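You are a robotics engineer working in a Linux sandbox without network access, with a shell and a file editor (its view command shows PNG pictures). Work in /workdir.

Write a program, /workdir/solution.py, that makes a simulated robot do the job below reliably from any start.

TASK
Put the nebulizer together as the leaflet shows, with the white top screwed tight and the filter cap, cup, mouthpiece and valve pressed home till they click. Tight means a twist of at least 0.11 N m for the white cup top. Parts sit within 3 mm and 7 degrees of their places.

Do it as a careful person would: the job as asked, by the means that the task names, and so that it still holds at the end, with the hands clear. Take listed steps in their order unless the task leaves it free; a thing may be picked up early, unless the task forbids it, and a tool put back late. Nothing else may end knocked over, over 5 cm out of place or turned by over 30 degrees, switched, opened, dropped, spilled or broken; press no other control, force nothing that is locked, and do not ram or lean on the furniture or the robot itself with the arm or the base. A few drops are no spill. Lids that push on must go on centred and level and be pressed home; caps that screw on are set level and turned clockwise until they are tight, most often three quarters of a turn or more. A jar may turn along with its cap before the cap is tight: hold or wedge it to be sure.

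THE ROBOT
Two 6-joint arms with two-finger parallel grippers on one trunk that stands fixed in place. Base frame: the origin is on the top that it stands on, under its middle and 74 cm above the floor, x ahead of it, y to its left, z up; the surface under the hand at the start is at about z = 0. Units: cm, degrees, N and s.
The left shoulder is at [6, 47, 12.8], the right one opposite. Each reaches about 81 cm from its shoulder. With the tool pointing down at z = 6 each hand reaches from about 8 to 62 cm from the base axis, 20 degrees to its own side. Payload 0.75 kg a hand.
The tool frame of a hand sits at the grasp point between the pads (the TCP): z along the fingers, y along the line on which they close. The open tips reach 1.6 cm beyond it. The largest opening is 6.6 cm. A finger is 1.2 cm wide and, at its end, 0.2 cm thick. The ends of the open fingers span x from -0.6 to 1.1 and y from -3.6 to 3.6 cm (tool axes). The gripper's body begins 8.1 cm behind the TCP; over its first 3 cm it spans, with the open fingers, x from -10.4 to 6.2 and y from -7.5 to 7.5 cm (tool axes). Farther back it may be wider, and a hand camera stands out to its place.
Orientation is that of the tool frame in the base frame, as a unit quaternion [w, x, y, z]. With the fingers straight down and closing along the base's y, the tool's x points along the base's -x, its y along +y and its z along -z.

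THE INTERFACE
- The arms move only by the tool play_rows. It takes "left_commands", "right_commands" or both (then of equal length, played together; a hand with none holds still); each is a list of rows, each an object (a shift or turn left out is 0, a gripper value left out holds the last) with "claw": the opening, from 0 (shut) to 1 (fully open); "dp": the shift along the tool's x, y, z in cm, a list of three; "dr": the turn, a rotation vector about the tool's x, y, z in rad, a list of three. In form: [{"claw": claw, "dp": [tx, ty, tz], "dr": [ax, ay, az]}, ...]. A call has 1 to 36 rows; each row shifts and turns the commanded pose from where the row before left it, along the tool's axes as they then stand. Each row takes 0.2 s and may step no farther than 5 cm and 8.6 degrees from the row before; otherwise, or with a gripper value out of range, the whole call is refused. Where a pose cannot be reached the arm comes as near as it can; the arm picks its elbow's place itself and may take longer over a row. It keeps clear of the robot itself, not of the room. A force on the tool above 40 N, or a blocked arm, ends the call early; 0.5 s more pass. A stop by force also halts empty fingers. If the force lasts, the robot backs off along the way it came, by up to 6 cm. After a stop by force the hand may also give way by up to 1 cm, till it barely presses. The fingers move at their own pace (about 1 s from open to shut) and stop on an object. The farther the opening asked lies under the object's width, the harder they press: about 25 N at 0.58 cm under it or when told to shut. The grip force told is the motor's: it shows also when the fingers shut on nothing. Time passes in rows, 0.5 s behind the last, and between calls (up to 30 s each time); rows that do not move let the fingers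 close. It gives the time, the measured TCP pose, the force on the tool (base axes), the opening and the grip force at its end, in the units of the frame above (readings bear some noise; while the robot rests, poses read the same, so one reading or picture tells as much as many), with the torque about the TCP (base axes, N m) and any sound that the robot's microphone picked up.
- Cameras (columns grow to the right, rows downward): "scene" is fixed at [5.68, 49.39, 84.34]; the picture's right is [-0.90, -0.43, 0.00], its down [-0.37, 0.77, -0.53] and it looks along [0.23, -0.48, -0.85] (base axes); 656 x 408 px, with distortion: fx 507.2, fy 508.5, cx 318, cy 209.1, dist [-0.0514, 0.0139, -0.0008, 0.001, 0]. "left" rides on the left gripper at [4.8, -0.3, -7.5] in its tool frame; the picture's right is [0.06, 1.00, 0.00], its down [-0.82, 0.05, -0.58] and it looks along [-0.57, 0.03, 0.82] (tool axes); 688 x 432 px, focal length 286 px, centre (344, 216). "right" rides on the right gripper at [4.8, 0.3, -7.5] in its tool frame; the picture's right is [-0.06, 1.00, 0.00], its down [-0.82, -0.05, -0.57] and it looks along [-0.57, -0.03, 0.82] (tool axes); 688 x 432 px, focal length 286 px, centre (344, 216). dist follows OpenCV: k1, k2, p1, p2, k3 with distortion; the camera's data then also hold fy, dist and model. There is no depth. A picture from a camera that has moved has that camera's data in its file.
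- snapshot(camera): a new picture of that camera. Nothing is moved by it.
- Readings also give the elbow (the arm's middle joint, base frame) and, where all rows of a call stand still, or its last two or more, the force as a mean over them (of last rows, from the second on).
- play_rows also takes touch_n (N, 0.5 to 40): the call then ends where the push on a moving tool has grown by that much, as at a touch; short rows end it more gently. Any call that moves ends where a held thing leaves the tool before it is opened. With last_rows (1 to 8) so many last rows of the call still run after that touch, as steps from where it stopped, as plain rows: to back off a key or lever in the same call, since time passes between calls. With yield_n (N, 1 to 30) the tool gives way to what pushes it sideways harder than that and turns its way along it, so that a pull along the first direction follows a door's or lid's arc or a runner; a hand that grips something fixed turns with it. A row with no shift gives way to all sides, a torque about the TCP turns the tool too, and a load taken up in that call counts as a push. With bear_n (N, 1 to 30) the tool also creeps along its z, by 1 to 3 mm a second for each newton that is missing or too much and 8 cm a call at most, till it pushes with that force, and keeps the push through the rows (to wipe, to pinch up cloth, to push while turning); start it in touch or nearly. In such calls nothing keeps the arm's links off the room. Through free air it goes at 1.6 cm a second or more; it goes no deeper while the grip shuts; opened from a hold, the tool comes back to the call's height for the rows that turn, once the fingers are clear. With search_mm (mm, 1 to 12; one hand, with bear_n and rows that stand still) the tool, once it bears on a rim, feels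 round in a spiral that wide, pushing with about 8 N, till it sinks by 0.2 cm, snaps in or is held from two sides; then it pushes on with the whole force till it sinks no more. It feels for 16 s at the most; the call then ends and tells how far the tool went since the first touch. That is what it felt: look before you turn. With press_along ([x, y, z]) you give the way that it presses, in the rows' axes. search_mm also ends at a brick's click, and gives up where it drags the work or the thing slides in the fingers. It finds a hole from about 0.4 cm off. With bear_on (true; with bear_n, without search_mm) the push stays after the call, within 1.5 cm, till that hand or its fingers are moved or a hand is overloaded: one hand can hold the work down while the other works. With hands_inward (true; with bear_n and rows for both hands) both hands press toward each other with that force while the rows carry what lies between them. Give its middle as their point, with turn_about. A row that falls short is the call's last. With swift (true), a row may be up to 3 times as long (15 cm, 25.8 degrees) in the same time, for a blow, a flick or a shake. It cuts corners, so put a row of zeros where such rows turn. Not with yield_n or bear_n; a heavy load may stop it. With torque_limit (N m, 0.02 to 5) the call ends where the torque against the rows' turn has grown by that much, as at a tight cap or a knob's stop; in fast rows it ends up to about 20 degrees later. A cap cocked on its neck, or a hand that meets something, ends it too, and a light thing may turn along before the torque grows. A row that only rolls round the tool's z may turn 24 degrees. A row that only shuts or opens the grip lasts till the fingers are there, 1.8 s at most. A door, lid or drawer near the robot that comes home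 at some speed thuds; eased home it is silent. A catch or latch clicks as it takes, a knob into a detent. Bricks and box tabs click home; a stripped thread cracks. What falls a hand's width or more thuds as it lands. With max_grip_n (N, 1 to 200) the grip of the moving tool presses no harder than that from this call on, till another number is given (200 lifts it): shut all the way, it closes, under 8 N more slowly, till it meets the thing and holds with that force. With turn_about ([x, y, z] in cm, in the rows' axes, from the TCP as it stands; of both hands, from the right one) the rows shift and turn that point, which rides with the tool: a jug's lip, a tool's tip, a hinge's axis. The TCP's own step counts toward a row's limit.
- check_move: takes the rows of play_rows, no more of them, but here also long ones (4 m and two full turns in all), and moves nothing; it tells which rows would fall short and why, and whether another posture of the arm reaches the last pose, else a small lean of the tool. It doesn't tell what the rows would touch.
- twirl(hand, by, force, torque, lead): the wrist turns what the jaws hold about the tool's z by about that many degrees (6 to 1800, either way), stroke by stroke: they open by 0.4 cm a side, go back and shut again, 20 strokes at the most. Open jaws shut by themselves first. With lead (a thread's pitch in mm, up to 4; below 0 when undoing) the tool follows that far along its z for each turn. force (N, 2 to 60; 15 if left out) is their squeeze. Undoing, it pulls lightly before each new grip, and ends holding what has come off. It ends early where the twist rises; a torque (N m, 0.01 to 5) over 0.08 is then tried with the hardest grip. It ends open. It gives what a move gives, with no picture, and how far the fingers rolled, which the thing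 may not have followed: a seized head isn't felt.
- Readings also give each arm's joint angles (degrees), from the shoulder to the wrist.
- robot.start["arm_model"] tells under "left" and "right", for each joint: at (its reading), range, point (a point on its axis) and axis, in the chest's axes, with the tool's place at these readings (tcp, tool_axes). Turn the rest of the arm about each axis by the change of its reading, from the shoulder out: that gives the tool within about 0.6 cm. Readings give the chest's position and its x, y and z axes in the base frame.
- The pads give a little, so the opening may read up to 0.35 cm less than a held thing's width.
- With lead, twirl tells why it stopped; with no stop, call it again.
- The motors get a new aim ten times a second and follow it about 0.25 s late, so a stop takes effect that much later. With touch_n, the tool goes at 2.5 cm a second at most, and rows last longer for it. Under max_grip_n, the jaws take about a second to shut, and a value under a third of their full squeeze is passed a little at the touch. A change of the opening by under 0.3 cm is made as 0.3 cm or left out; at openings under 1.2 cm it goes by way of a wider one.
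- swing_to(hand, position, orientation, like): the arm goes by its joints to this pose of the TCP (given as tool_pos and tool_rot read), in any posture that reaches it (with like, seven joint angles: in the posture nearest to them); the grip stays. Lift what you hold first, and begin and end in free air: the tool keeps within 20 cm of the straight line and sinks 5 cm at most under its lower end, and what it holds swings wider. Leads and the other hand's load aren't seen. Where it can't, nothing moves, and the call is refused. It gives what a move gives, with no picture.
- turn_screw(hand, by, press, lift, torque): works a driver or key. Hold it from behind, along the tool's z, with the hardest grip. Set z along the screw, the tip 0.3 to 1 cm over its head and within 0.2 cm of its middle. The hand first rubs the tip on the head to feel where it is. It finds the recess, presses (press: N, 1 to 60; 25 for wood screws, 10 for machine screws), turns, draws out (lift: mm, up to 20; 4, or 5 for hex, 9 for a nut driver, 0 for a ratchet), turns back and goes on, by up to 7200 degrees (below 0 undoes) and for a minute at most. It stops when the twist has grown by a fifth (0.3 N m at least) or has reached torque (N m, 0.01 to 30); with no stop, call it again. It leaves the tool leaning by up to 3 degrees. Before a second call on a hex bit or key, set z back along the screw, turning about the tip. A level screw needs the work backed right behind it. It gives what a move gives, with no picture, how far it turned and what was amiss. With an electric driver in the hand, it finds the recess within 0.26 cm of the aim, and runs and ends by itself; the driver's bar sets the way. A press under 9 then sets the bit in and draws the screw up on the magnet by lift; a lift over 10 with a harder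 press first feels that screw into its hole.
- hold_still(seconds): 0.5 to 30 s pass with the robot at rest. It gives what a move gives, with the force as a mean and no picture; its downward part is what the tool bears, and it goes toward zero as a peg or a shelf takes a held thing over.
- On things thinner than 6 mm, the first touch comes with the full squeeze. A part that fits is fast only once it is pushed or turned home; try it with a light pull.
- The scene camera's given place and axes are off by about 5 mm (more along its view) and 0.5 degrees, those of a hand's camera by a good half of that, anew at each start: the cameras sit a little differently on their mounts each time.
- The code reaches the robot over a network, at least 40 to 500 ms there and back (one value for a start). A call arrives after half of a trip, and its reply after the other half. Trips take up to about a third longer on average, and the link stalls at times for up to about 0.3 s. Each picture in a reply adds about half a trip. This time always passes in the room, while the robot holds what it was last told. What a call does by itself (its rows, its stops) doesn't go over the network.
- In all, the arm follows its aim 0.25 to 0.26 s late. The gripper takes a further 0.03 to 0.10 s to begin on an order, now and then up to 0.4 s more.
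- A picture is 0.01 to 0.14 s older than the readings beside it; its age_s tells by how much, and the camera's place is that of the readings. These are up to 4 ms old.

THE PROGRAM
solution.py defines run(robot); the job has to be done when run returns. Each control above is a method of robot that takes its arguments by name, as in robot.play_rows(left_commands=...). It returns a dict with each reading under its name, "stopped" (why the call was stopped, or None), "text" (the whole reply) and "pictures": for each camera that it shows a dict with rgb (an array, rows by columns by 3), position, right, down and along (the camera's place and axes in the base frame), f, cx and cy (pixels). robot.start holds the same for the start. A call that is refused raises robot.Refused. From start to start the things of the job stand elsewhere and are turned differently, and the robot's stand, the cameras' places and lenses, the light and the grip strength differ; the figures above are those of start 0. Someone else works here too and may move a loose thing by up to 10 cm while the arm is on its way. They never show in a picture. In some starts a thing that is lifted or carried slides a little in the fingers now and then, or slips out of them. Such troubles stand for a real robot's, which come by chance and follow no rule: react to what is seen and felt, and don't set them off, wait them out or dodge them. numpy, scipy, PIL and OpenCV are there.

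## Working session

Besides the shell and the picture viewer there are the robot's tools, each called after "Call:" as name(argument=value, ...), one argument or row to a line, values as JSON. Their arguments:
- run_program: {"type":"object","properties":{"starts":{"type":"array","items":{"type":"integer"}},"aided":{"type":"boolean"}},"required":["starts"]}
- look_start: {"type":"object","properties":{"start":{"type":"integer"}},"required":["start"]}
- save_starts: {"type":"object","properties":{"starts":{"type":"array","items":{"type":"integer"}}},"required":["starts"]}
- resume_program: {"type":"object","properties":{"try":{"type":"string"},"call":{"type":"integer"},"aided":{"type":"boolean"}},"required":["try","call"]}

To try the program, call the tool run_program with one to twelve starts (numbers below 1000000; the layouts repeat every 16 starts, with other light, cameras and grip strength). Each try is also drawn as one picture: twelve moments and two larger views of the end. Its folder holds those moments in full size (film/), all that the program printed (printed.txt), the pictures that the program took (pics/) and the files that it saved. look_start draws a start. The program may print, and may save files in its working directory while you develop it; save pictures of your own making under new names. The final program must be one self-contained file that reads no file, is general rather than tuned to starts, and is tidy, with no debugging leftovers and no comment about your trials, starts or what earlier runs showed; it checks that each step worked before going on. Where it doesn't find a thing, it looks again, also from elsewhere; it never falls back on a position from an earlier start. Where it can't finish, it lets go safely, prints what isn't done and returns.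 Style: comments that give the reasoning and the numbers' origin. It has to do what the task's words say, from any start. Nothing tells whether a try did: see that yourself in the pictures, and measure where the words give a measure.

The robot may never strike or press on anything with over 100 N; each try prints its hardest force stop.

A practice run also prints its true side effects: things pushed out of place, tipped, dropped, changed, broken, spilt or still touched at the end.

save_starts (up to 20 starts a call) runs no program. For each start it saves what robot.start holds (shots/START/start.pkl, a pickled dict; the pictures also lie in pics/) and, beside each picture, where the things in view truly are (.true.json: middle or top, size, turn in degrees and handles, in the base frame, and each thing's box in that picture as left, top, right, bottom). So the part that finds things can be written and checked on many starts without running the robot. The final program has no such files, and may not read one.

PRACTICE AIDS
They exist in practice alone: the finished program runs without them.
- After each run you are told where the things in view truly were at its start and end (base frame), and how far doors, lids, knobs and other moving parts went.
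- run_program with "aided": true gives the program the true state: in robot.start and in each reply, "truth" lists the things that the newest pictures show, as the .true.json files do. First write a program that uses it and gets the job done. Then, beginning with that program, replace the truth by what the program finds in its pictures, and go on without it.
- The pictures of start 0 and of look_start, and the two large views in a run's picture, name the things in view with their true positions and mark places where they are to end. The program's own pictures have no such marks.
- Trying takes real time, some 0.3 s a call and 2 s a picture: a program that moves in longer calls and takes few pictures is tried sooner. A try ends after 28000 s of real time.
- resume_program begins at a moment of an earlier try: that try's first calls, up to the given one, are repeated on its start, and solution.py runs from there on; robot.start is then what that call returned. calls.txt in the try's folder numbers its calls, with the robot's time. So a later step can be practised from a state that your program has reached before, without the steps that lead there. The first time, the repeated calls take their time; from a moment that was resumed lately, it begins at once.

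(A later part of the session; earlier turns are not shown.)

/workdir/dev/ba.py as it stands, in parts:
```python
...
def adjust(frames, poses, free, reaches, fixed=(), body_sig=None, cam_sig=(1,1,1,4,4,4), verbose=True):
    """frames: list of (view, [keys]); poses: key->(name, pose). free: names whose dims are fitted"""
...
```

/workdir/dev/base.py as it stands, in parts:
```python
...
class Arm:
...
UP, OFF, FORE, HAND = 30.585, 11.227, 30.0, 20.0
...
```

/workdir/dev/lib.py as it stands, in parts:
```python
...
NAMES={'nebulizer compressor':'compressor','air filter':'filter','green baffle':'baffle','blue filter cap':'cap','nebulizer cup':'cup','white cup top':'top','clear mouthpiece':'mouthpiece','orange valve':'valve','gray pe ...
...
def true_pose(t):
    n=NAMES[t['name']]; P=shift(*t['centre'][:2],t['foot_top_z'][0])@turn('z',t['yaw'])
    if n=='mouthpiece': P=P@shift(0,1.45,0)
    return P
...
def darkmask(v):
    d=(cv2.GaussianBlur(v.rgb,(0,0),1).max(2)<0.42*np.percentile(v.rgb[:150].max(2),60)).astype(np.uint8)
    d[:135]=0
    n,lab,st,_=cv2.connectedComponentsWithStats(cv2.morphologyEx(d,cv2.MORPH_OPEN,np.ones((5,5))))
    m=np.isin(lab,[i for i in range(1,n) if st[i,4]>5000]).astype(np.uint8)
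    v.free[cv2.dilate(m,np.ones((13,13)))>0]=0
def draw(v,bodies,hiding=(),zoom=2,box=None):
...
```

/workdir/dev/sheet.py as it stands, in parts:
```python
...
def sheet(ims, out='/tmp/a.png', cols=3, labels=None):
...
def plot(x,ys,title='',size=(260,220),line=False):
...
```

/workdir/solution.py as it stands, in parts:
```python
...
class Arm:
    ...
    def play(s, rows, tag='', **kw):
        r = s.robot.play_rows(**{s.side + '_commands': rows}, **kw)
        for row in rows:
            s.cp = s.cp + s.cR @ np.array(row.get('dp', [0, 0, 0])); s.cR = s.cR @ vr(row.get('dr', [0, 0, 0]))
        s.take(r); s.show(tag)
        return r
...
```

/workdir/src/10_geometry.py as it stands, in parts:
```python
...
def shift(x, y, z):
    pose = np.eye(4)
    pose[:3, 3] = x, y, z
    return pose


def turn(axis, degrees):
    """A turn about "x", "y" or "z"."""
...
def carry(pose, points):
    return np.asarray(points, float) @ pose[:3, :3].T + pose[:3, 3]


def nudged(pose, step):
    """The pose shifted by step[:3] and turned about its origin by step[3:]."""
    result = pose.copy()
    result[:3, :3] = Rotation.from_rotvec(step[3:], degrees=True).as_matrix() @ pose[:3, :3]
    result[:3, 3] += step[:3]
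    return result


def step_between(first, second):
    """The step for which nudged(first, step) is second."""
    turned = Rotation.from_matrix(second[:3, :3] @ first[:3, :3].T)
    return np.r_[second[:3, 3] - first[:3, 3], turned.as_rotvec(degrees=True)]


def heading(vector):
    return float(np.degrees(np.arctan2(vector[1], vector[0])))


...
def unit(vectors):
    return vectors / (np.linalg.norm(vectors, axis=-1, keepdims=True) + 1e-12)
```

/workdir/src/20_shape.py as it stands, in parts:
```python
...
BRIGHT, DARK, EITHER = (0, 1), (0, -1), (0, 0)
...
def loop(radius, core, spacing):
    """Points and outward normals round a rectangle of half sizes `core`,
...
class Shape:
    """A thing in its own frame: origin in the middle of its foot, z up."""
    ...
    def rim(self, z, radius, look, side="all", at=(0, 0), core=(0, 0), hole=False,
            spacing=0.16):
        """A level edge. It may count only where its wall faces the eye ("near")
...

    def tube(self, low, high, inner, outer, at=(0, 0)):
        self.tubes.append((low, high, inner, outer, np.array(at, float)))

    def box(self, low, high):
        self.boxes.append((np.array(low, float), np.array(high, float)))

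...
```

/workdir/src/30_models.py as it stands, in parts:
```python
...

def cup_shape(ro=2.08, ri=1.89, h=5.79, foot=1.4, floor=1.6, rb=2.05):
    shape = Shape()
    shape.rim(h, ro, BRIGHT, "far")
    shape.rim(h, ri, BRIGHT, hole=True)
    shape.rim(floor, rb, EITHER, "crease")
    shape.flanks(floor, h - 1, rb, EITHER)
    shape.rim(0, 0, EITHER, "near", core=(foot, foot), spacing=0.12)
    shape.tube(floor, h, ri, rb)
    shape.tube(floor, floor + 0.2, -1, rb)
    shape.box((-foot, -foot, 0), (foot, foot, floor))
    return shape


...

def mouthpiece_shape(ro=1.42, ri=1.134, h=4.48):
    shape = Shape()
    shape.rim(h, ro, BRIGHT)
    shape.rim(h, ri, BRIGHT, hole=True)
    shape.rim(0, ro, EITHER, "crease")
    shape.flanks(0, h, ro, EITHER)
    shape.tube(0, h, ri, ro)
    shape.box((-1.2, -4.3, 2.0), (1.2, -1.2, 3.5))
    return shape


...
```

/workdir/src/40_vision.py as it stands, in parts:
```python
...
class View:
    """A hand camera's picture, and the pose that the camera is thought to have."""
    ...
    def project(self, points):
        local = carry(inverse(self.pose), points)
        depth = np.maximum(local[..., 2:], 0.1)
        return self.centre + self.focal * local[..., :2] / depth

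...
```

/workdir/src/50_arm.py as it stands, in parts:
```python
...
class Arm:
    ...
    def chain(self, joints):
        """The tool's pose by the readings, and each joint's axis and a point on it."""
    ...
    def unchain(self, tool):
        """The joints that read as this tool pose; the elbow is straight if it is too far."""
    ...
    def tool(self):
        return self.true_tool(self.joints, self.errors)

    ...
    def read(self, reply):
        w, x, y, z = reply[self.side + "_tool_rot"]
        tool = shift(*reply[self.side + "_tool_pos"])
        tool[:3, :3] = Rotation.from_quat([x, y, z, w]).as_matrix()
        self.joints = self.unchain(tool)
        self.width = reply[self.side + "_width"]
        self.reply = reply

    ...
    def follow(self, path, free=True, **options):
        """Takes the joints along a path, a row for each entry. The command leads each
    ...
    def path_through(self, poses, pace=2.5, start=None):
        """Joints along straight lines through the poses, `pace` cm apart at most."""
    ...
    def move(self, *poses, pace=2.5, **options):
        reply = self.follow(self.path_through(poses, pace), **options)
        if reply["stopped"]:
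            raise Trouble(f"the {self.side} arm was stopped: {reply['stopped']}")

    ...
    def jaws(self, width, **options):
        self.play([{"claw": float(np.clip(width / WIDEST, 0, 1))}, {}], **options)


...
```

View /tmp/a.png

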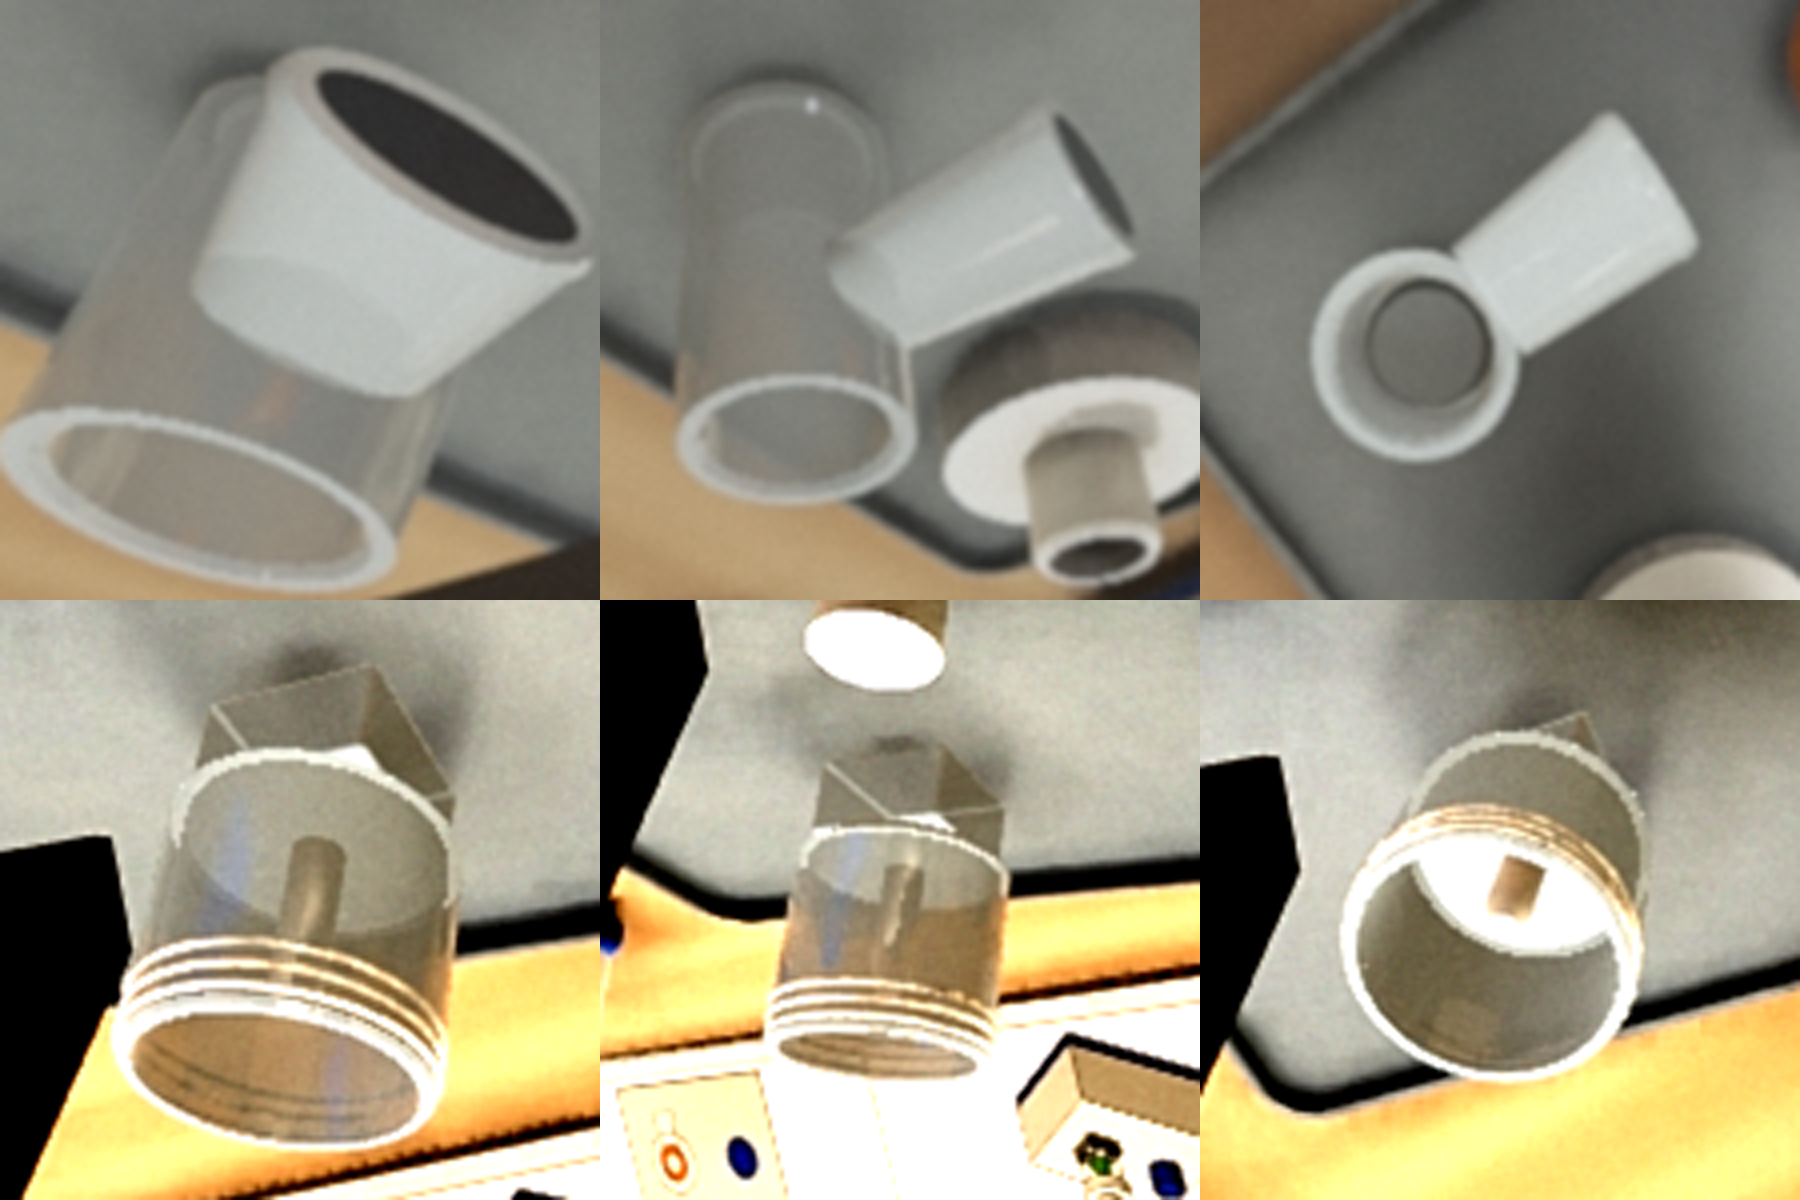

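```bash
cd /workdir && python3 - <<'E'
s=open('src/20_shape.py').read()
s=s.replace('''    def tube(self, low''','''    def stub(self, root, end, look, count=12):
        """The outline of a convex stub between two rings of points."""
        middle, tangents = end.mean(0), unit(np.roll(end, -1, 0) - np.roll(end, 1, 0))
        outward = unit(end - middle)
        walls = np.cross(np.roll(end, -1, 0) - end, end - root)
        walls *= np.sign(walls[0] @ outward[0])
        face = unit(np.cross(outward[0], tangents[0]))
        face *= np.sign(face @ (end[0] - root[0]))
        shares = np.tile((np.arange(count) + 0.5) / count, 2)[:, None]

        def seen_from(eye):
            facing = np.sum((eye - end) * walls, 1) > 0
            change = facing.astype(int) - np.roll(facing, 1)
            at = np.repeat([change.argmax(), change.argmin()], count)
            return (np.r_[end, root[at] + shares * (end - root)[at]],
                    np.r_[tangents, unit(end - root)[at]], np.r_[outward + face, outward[at]],
                    np.r_[facing != ((eye - middle) @ face > 0), change[at] != 0])
        self.edges.append((seen_from, look))

    def tube(self, low''')
open('src/20_shape.py','w').write(s)
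s=open('src/30_models.py').read()
s=s.replace('''    shape.rim(0, 0, EITHER, "near", core=(foot, foot), spacing=0.12)
''','''    square = loop(0.01, (foot, foot), 0.12)[0]
    shape.stub(square + floor * UP, square + sole * UP, DARK)
''').replace("floor=1.6, rb=2.05)","floor=1.6, rb=2.05, sole=0.02)")
s=s.replace('''def mouthpiece_shape(ro=1.42, ri=1.134, h=4.48):
    shape = Shape()
''','''def mouthpiece_shape(ro=1.42, ri=1.134, h=4.48, y0=-1.2, z0=3.0, a0=0.9, b0=0.6, y1=-4.25, z1=3.0, a1=1.25, b1=0.6, lean=0.0):
    shape = Shape()
    circle = loop(1, (0, 0), 0.15)[0][:, [0, 2, 1]]
    shape.stub(circle * (a0, 0, b0) + (0, y0, z0), carry(turn("x", lean), circle * (a1, 0, b1)) + (0, y1, z1), BRIGHT, 16)
''').replace("shape.box((-1.2, -4.3, 2.0), (1.2, -1.2, 3.5))","shape.box((-0.6, -4.0, 2.8), (0.6, -1.2, 3.2))")
open('src/30_models.py','w').write(s)
E
cat > dev/f7.py <<'E'
from ba import *
P,Bp,_=pickle.load(open('dev/poses2.pkl','rb')); frames=[]; poses={}; ids=[]
for st in (3,4,8,11):
    L=pickle.load(open(f'runs/004_start{st}/log.pkl','rb'))
    for i,(n,kw,r,tag) in enumerate(L):
        if n!='snapshot' or tag[:3] in('jog','fin'): continue
        v=View(r['pictures'][kw['camera']],P[st,i]); darkmask(v); keys=[]
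        for t in r['truth']:
            if t['name'] in NAMES:
                k=(st,NAMES[t['name']],tuple(t['centre'])); poses[k]=(NAMES[t['name']],true_pose(t)); keys.append(k)
        frames.append((v,keys)); ids.append((st,i))
B,dims=adjust(frames,poses,['cup','mouthpiece'],(8,6,5,4,3,3,2,2,2,2,2))
ims=[]
for nm in ('mouthpiece','cup'):
    c=[]
    for v,keys in frames:
        for k in keys:
            if k[1]==nm:
                px=v.project(carry(B[k].pose,[0,-1 if nm!='cup' else 0,3]))
                if 70<px[0]<600 and 70<px[1]<350 and v.free[int(px[1]),int(px[0])]: c.append((np.linalg.norm(B[k].pose[:3,3]-v.pose[:3,3]),v,k,px))
    c.sort(key=lambda e:e[0])
    for _,v,k,px in c[:48:6]: ims.append(draw(v,[B[k]],zoom=3,box=(px[0]-70,px[1]-70,px[0]+70,px[1]+70)))
sheet(ims,cols=4)
E
time python3 dev/f7.py
```

```text
{'compressor': 0.73, 'filter': 0.88, 'baffle': 0.69, 'cap': 0.85, 'cup': 0.63, 'top': 0.91, 'mouthpiece': 0.71, 'valve': 0.84, 'tray': 0.88}
cup ro=2.080, ri=1.889, h=5.766, foot=1.274, floor=1.939, rb=2.093, sole=-0.010
mouthpiece ro=1.427, ri=1.135, h=4.465, y0=-1.207, z0=2.941, a0=0.928, b0=0.486, y1=-4.247, z1=2.908, a1=1.170, b1=0.755, lean=0.000
real	1m11.666s
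user	2m14.617s
sys	0m2.009s
```

View /tmp/a.png

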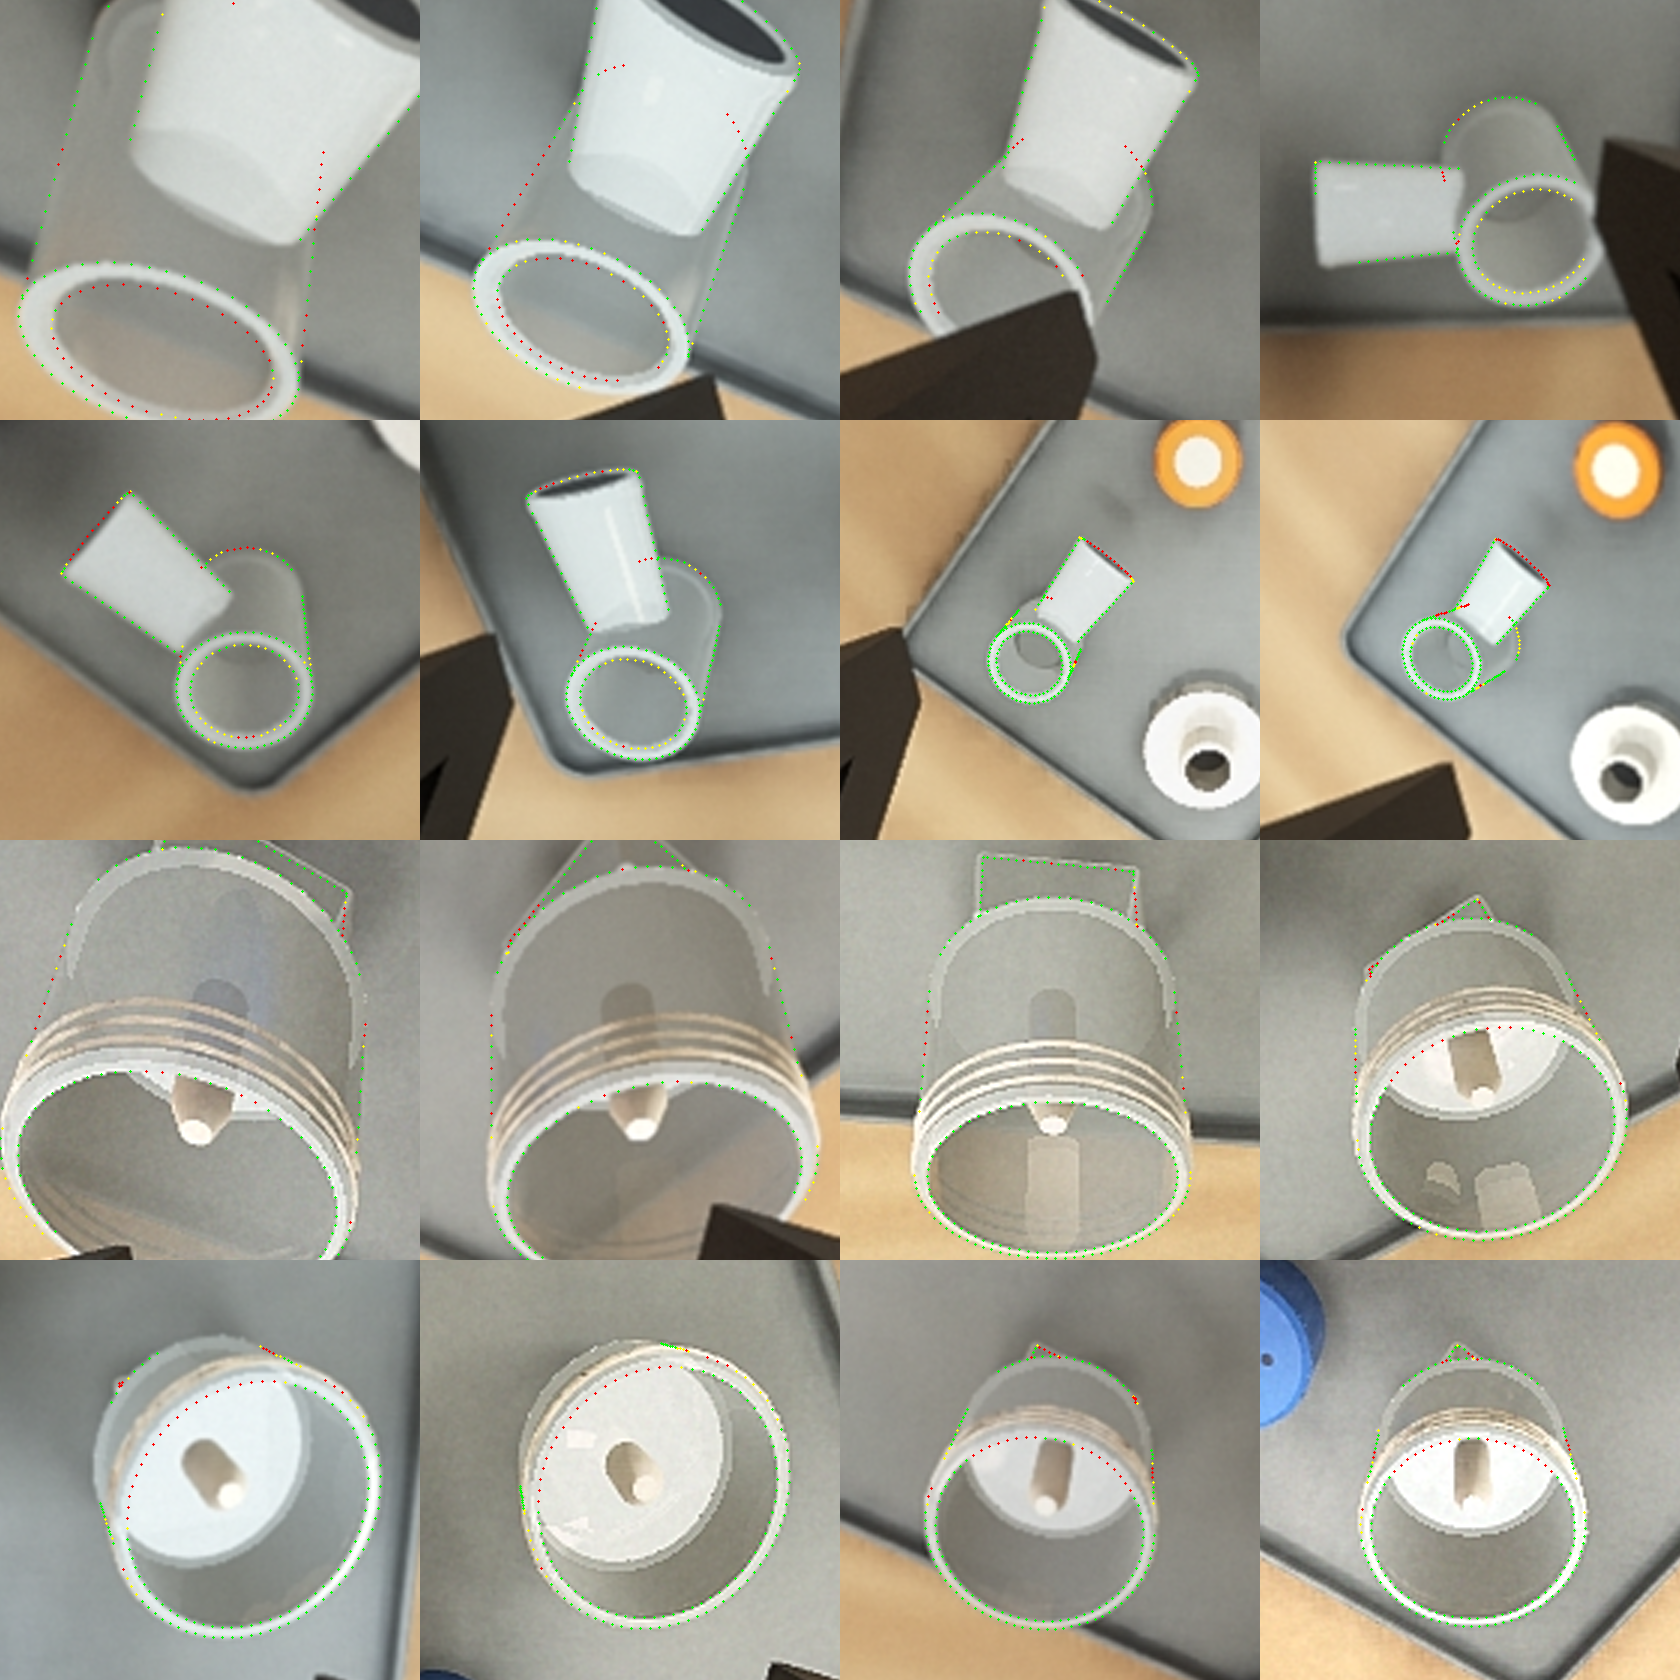

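```bash
cd /workdir && python3 - <<'E'
s=open('src/30_models.py').read()
s=s.replace("h=5.79, foot=1.4, floor=1.6, rb=2.05, sole=0.02","h=5.77, foot=1.28, floor=1.94, rb=2.09, sole=0.0")
s=s.replace("shape.box((-foot, -foot, 0), (foot, foot, floor))","shape.box((-foot, -foot, 0), (foot, foot, floor))")
s=s.replace("ro=1.42, ri=1.134, h=4.48, y0=-1.2, z0=3.0, a0=0.9, b0=0.6, y1=-4.25, z1=3.0, a1=1.25, b1=0.6","ro=1.42, ri=1.16, h=4.48, y0=-1.2, z0=2.92, a0=0.93, b0=0.5, y1=-4.25, z1=2.92, a1=1.17, b1=0.72")
s=s.replace("shape.box((-0.6, -4.0, 2.8), (0.6, -1.2, 3.2))","shape.box((-0.75, -4.2, 2.65), (0.75, -1.2, 3.2))")
open('src/30_models.py','w').write(s)
E
cat > dev/k1.py <<'E'
from lib import *
class Fake:
    def __init__(s,start): s.start=start
ims=[]
for st in (3,4,8,11):
    L=pickle.load(open(f'runs/004_start{st}/log.pkl','rb')); rb=Fake(L[0][2])
    for side in ('left','right'):
        a=Arm(rb,side); C=a.chain(a.joints)[0]; E=[];T=[];tg=[]
        for n,kw,r,tag in L:
            if n=='play_rows' and side+'_commands' in kw:
                for row in kw[side+'_commands']: C=C@nudged(np.eye(4),np.r_[row.get('dp',[0,0,0]),np.degrees(row.get('dr',[0,0,0]))])
                a.read(r); tool,ax,pts=a.chain(a.joints)
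                tau=np.cross(ax,tool[:3,3]-pts)@r[side+'_force']/100+ax@r[side+'_torque']
                E.append(a.joints-a.unchain(C)); T.append(tau); tg.append(tag)
        E=np.array(E);T=np.array(T)
        dE=np.diff(E,axis=0); dT=np.diff(T,axis=0); ok=(abs(dE).max(1)<2.5)
        K=[np.median((dT[ok,j]/dE[ok,j])[abs(dE[ok,j])>np.percentile(abs(dE[ok,j]),50)])*57.3 for j in range(6)]
        print(st,side,np.array(K),np.percentile(T,90,axis=0),np.percentile(T,10,axis=0))
        if st in(3,8): ims+=[plot(np.clip(E[:,j],-2,2),T[:,j],f'{st}{side}{j+1}') for j in range(6)]
sheet(ims,cols=6)
E
python3 dev/k1.py
```

```text
3 left [ 34.82 -17.51  29.44   9.73  16.33   0.41] [0.44 1.25 3.82 0.15 2.09 0.04] [-0.48 -1.38 -2.56 -0.15 -1.32 -0.06]
3 right [ 17.81 -19.04  97.76   3.12  27.66   1.4 ] [0.51 1.17 3.93 0.18 2.4  0.05] [-0.46 -1.46 -2.69 -0.13 -1.71 -0.04]
4 left [-43.85  -7.63  36.55   7.7   17.45   1.48] [0.42 1.17 3.71 0.13 1.9  0.05] [-0.51 -1.31 -2.7  -0.13 -1.42 -0.04]
4 right [48.14 47.71  2.66  7.55 44.01  0.01] [0.5  1.05 3.65 0.15 2.04 0.05] [-0.53 -1.48 -2.78 -0.15 -1.57 -0.06]
8 left [ 19.59 -10.57  76.17   4.5  -20.9    1.01] [0.52 1.17 3.93 0.15 2.33 0.05] [-0.51 -1.68 -2.92 -0.19 -1.81 -0.05]
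8 right [ 59.83 -32.51  43.39  -1.54  11.11   1.06] [0.39 1.66 4.69 0.14 2.83 0.06] [-0.6  -1.96 -3.2  -0.15 -1.78 -0.05]
11 left [-0.53  6.57 -0.35  1.45 20.3   0.88] [0.51 0.98 3.35 0.12 1.74 0.05] [-0.42 -1.3  -2.57 -0.15 -1.43 -0.06]
11 right [101.87  31.49  93.98  -0.11  33.17  -0.55] [0.53 1.12 3.85 0.18 2.23 0.04] [-0.48 -1.55 -3.27 -0.14 -2.07 -0.06]/workdir/dev/k1.py:17: RuntimeWarning: divide by zero encountered in divide
  K=[np.median((dT[ok,j]/dE[ok,j])[abs(dE[ok,j])>np.percentile(abs(dE[ok,j]),50)])*57.3 for j in range(6)]
```

View /tmp/a.png

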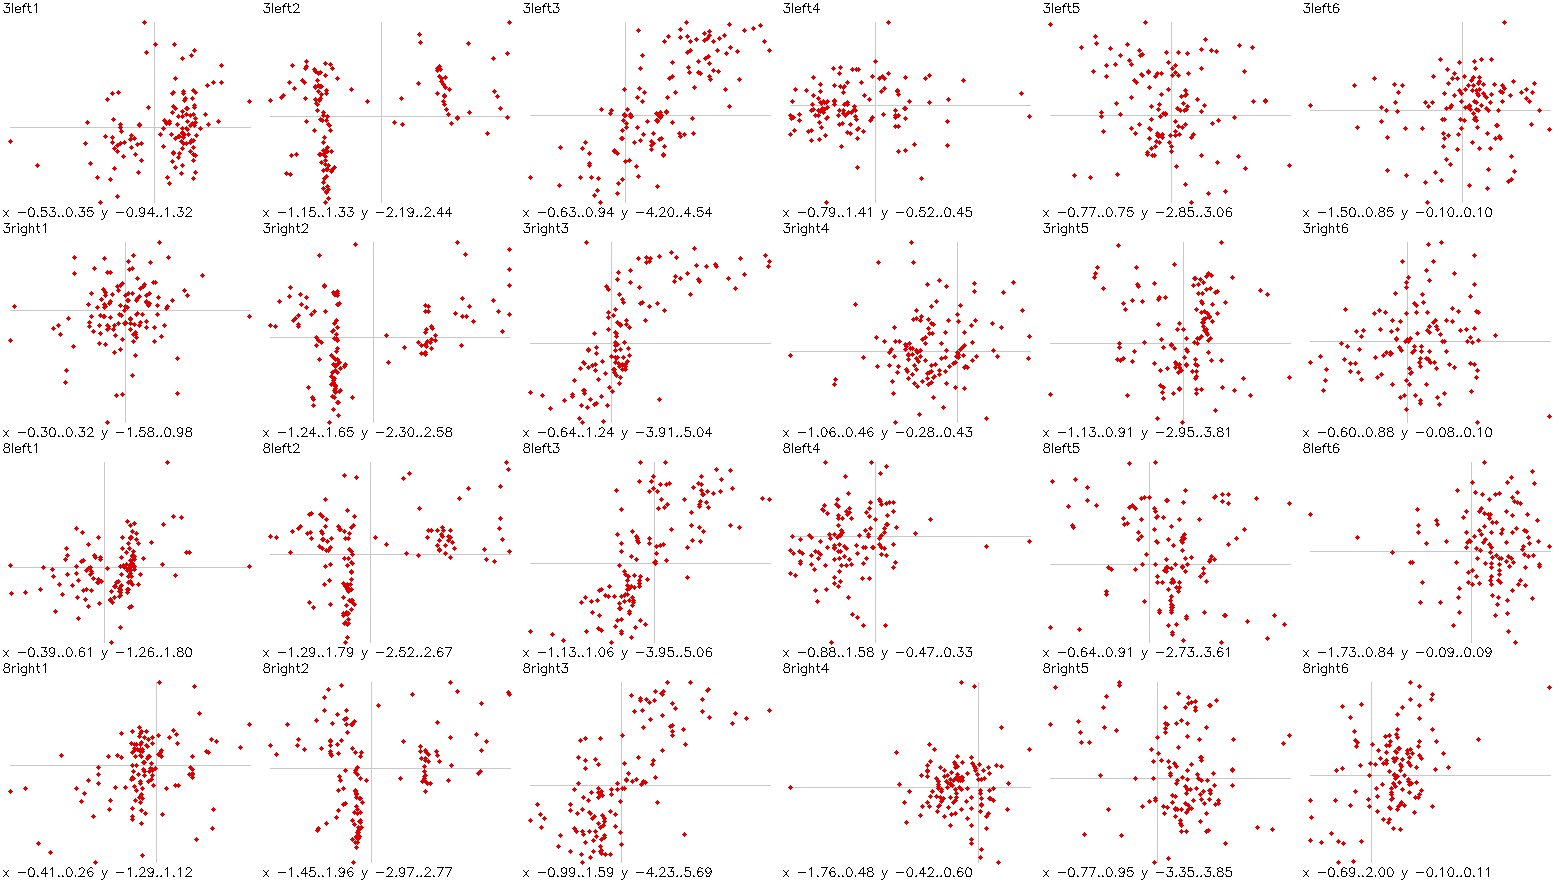

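```bash
cd /workdir && cat > dev/build.py <<'E'
"""python3 dev/build.py [main.py ...]  -> solution.py ; with --final strips #DEV lines"""
import sys,glob
final='--final' in sys.argv; extra=[a for a in sys.argv[1:] if not a.startswith('--')]
files=sorted(glob.glob('/workdir/src/[0-9]*.py'))+([] if final else ['/workdir/dev/rec.py'])+extra
s=''.join(open(f).read() for f in files)
if final: s=''.join(l for l in s.splitlines(True) if '#DEV' not in l)
open('/workdir/solution.py','w').write(s.rstrip('\n')+'\n'); compile(s,'solution.py','exec'); print(len(s.splitlines()),'lines')
E
cat > dev/rec.py <<'E'

import pickle, traceback
np.set_printoptions(precision=2, suppress=True, linewidth=200)
LOG = []
class Rec:
    def __init__(s, robot):
        s.robot = robot; s.start = robot.start; s.Refused = robot.Refused; LOG.append(('start', {}, robot.start, '')); s.tag = ''
    def __getattr__(s, n):
        def f(**kw):
            r = getattr(s.robot, n)(**kw); LOG.append((n, kw, r, s.tag))
            extra = [l for l in r.get('text', '').split('\n') if l and not l.startswith(('left_', 'right_', 'chest', 'clock'))]
            if extra and n != 'snapshot': print('     #', len(LOG) - 1, n, extra, {k: v for k, v in r.items() if not k.startswith(('left_', 'right_', 'chest', 'text', 'pictures', 'truth'))})
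            return r
        return f
def dump():
    out = []
    for n, kw, r, tag in LOG:
        r = dict(r)
        r['pictures'] = {c: {k: v for k, v in p.items() if k != 'rgb'} for c, p in r.get('pictures', {}).items()}
        out.append((n, kw, r, tag))
    pickle.dump(out, open('log.pkl', 'wb'))
def log(*a): print(f'[{len(LOG) - 1}]', *a)
main = globals().get('run')
def run(robot):
    try: main(Rec(robot))
    except Exception: print(traceback.format_exc())
    finally: dump()

E
cat > dev/e3.py <<'E'
def hand_at(p,yaw,pitch): return shift(*p)@turn('z',yaw)@turn('y',180-pitch)
def main(robot):
    for side,spots in (('left',[(14,22,0),(16,0,35)]),('right',[(14,-22,0),(13,4,0)])):
        a=Arm(robot,side); s=-a.mirror
        def show(t): r=a.reply; log(t,a.tool[:3,3],a.joints-a.aim,r.get(side+'_mean force'),r[side+'_torque'],r['clock'])
        a.jaws(0)
        for x,y,p in spots:
            x+=2
            az=heading((x-6,y-47*s))
            a.move(hand_at((x,y,20),az,p),hand_at((x,y,5),az,p)); show('above')
            for d in ((.3,0,0),(.3,.1,0),(.2,.1,-1),(0,0,-1.5)):
                T=hand_at(np.add((x,y,5),d),az,p)
                for i in range(3): a.move(T,pace=1); log('  miss',step_between(T,a.tool))
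            robot.tag='press'
            def push(d):
                C=a.chain(a.aim)[0]; a.aim=a.unchain(shift(*d)@C)
                r=a.play([{'dp':(C[:3,:3].T@np.array(d,float)).tolist()},{},{},{}]); show(d); return r
            for i in range(22):
                r=push((0,0,-.4))
                if r['stopped'] or r[side+'_mean force'][2]>28: break
            u=turn('z',az)[:3,0]*.3; v=turn('z',az)[:3,1]*.8
            for d in (u,u,-u,-u,-u,-u,u,u,v,v,-v,-v,-v,-v,v,v): push(d)
            robot.tag=''
            a.follow(a.path_through([hand_at((x,y,20),az,p)]),free=False); show('up')
        a.move(hand_at((26,33*s,25),-35*s,0))
E
python3 dev/build.py dev/e3.py; python3 - <<'E'
import json,glob
for st in (8,9,13,14,15):
    T={}
    for f in glob.glob(f'/workdir/shots/{st}/pics/*.true.json'):
        d=json.load(open(f)); d=d if isinstance(d,list) else d.get('things',d)
        for t in d: T[t['name']]=t
    print(st,{k:v['centre'][:2] for k,v in T.items() if 'tray' in k or 'compr' in k})
E
```

```text
863 lines
8 {'nebulizer compressor': [39.6, 2.4], 'gray peg tray': [32.5, -16.9], 'small gray tray': [32.8, 26.9]}
9 {'nebulizer compressor': [38.3, 9.2], 'gray peg tray': [34.5, -14.1], 'small gray tray': [34.1, 32.1]}
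13 {'nebulizer compressor': [37.0, 2.5], 'gray peg tray': [33.7, -20.5], 'small gray tray': [34.1, 28.3]}
14 {'nebulizer compressor': [38.9, 7.0], 'gray peg tray': [32.6, -17.8], 'small gray tray': [30.8, 29.2]}
15 {'nebulizer compressor': [40.0, -6.3], 'gray peg tray': [35.0, -32.8], 'small gray tray': [33.3, 18.4]}
```

Call:
run_program(
  starts=[13],
  aided=true,
)

```text
start 13: the program ran to its end; ended at 126 s after 79 calls; force stops 2, the hardest at 48 N; side effects: none; picture: runs/005_start13/film.png
truly, at the start (base frame, cm): nebulizer compressor middle [37.0, 2.5, 4.6], turned 168.0 degrees; air filter middle [31.5, 32.5, 1.4], turned -102.0 degrees; green baffle middle [28.9, -17.5, 2.9], turned -77.0 degrees; blue filter cap middle [30.0, 25.6, 1.6], turned -102.0 degrees; nebulizer cup middle [37.6, 27.6, 3.3], turned -102.0 degrees; white cup top middle [36.3, -16.1, 2.1], turned -77.0 degrees; clear mouthpiece middle [37.1, -23.8, 2.7], turned -77.0 degrees; orange valve middle [29.9, -24.9, 1.3], turned -77.0 degrees; gray peg tray middle [33.7, -20.5, 1.0], turned -77.0 degrees; small gray tray middle [34.1, 28.3, 0.6], turned -102.0 degrees; nebulizer leaflet middle [60.9, 0.6, 13.3], turned -93.0 degrees
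truly, at the end (base frame, cm): nebulizer compressor middle [37.0, 2.5, 4.6], turned 168.0 degrees; air filter middle [31.5, 32.5, 1.4], turned -102.0 degrees; green baffle middle [28.9, -17.5, 2.9], turned -77.0 degrees; blue filter cap middle [30.0, 25.6, 1.6], turned -102.0 degrees; nebulizer cup middle [37.6, 27.6, 3.3], turned -102.0 degrees; white cup top middle [36.3, -16.1, 2.1], turned -77.0 degrees; clear mouthpiece middle [37.1, -23.8, 2.7], turned -77.0 degrees; orange valve middle [29.9, -24.9, 1.3], turned -77.0 degrees; gray peg tray middle [33.7, -20.5, 1.0], turned -77.0 degrees; small gray tray middle [34.1, 28.3, 0.6], turned -102.0 degrees; nebulizer leaflet middle [60.9, 0.6, 13.3], turned -93.0 degrees
2 ] [-0.01, 7.51, 3.11] [0.23, 0.06, 0.01] 117.7
     # 75 play_rows ["left joints allow a turn about the tool's z of: [180.0, -180.0]", 'stops so far: 2, the hardest at 48 N'] {'stopped': None, 'clock': 119.3, "left joints allow a turn about the tool's z of": [180.0, -180.0], 'stops so far': '2, the hardest at 48 N'}
[75] [-0.78 -0.2  -0.  ] [18.38  0.15  2.04] [-0.38 -4.08  0.83  0.35  0.26 -0.37] [0.68, 6.08, 2.35] [0.18, 0.05, 0.01] 119.3
     # 76 play_rows ["left joints allow a turn about the tool's z of: [190.0, -170.0]", 'stops so far: 2, the hardest at 48 N'] {'stopped': None, 'clock': 120.8, "left joints allow a turn about the tool's z of": [190.0, -170.0], 'stops so far': '2, the hardest at 48 N'}
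[76] [-0.78 -0.2  -0.  ] [17.54 -0.08  2.07] [-0.28 -4.1   0.8   0.08  0.31 -0.21] [0.65, 5.85, 1.22] [0.11, 0.02, 0.04] 120.8
     # 77 play_rows ["left joints allow a turn about the tool's z of: [190.0, -160.0]", 'stops so far: 2, the hardest at 48 N'] {'stopped': None, 'clock': 122.5, "left joints allow a turn about the tool's z of": [190.0, -160.0], 'stops so far': '2, the hardest at 48 N'}
[77] [-0.78 -0.2  -0.  ] [16.75 -0.28  2.06] [-0.23 -4.11  0.94 -0.93  0.02  0.89] [-0.02, 6.2, 0.93] [0.0, 0.05, -0.02] 122.5
     # 78 play_rows ["left joints allow a turn about the tool's z of: [190.0, -170.0]", 'stops so far: 2, the hardest at 48 N'] {'stopped': None, 'clock': 124.0, "left joints allow a turn about the tool's z of": [190.0, -170.0], 'stops so far': '2, the hardest at 48 N'}
[78] [0.78 0.2  0.  ] [17.22 -0.16  2.05] [ 0.11 -4.08  0.84  0.    0.2   0.25] [-2.04, 5.69, 0.56] [0.01, -0.02, -0.02] 124.0
     # 79 play_rows ["left joints allow a turn about the tool's z of: [180.0, -180.0]", 'stops so far: 2, the hardest at 48 N'] {'stopped': None, 'clock': 125.8, "left joints allow a turn about the tool's z of": [180.0, -180.0], 'stops so far': '2, the hardest at 48 N'}
[79] [0.78 0.2  0.  ] [17.94  0.04  2.07] [ 0.21 -4.13  0.93 -0.75  0.08  1.09] [-2.49, 6.27, 0.63] [-0.05, -0.06, -0.04] 125.8
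Traceback (most recent call last):
  File "solution.py", line 835, in run
    try: main(Rec(robot))
         ~~~~^^^^^^^^^^^^
  File "solution.py", line 862, in main
    a.follow(a.path_through([hand_at((x,y,20),az,p)]),free=False); show('up')
             ~~~~~~~~~~~~~~^^^^^^^^^^^^^^^^^^^^^^^^^^
  File "solution.py", line 648, in path_through
    raise Trouble(f"the {self.side} arm cannot reach there")
<run_path>.Trouble: the left arm cannot reach there
```

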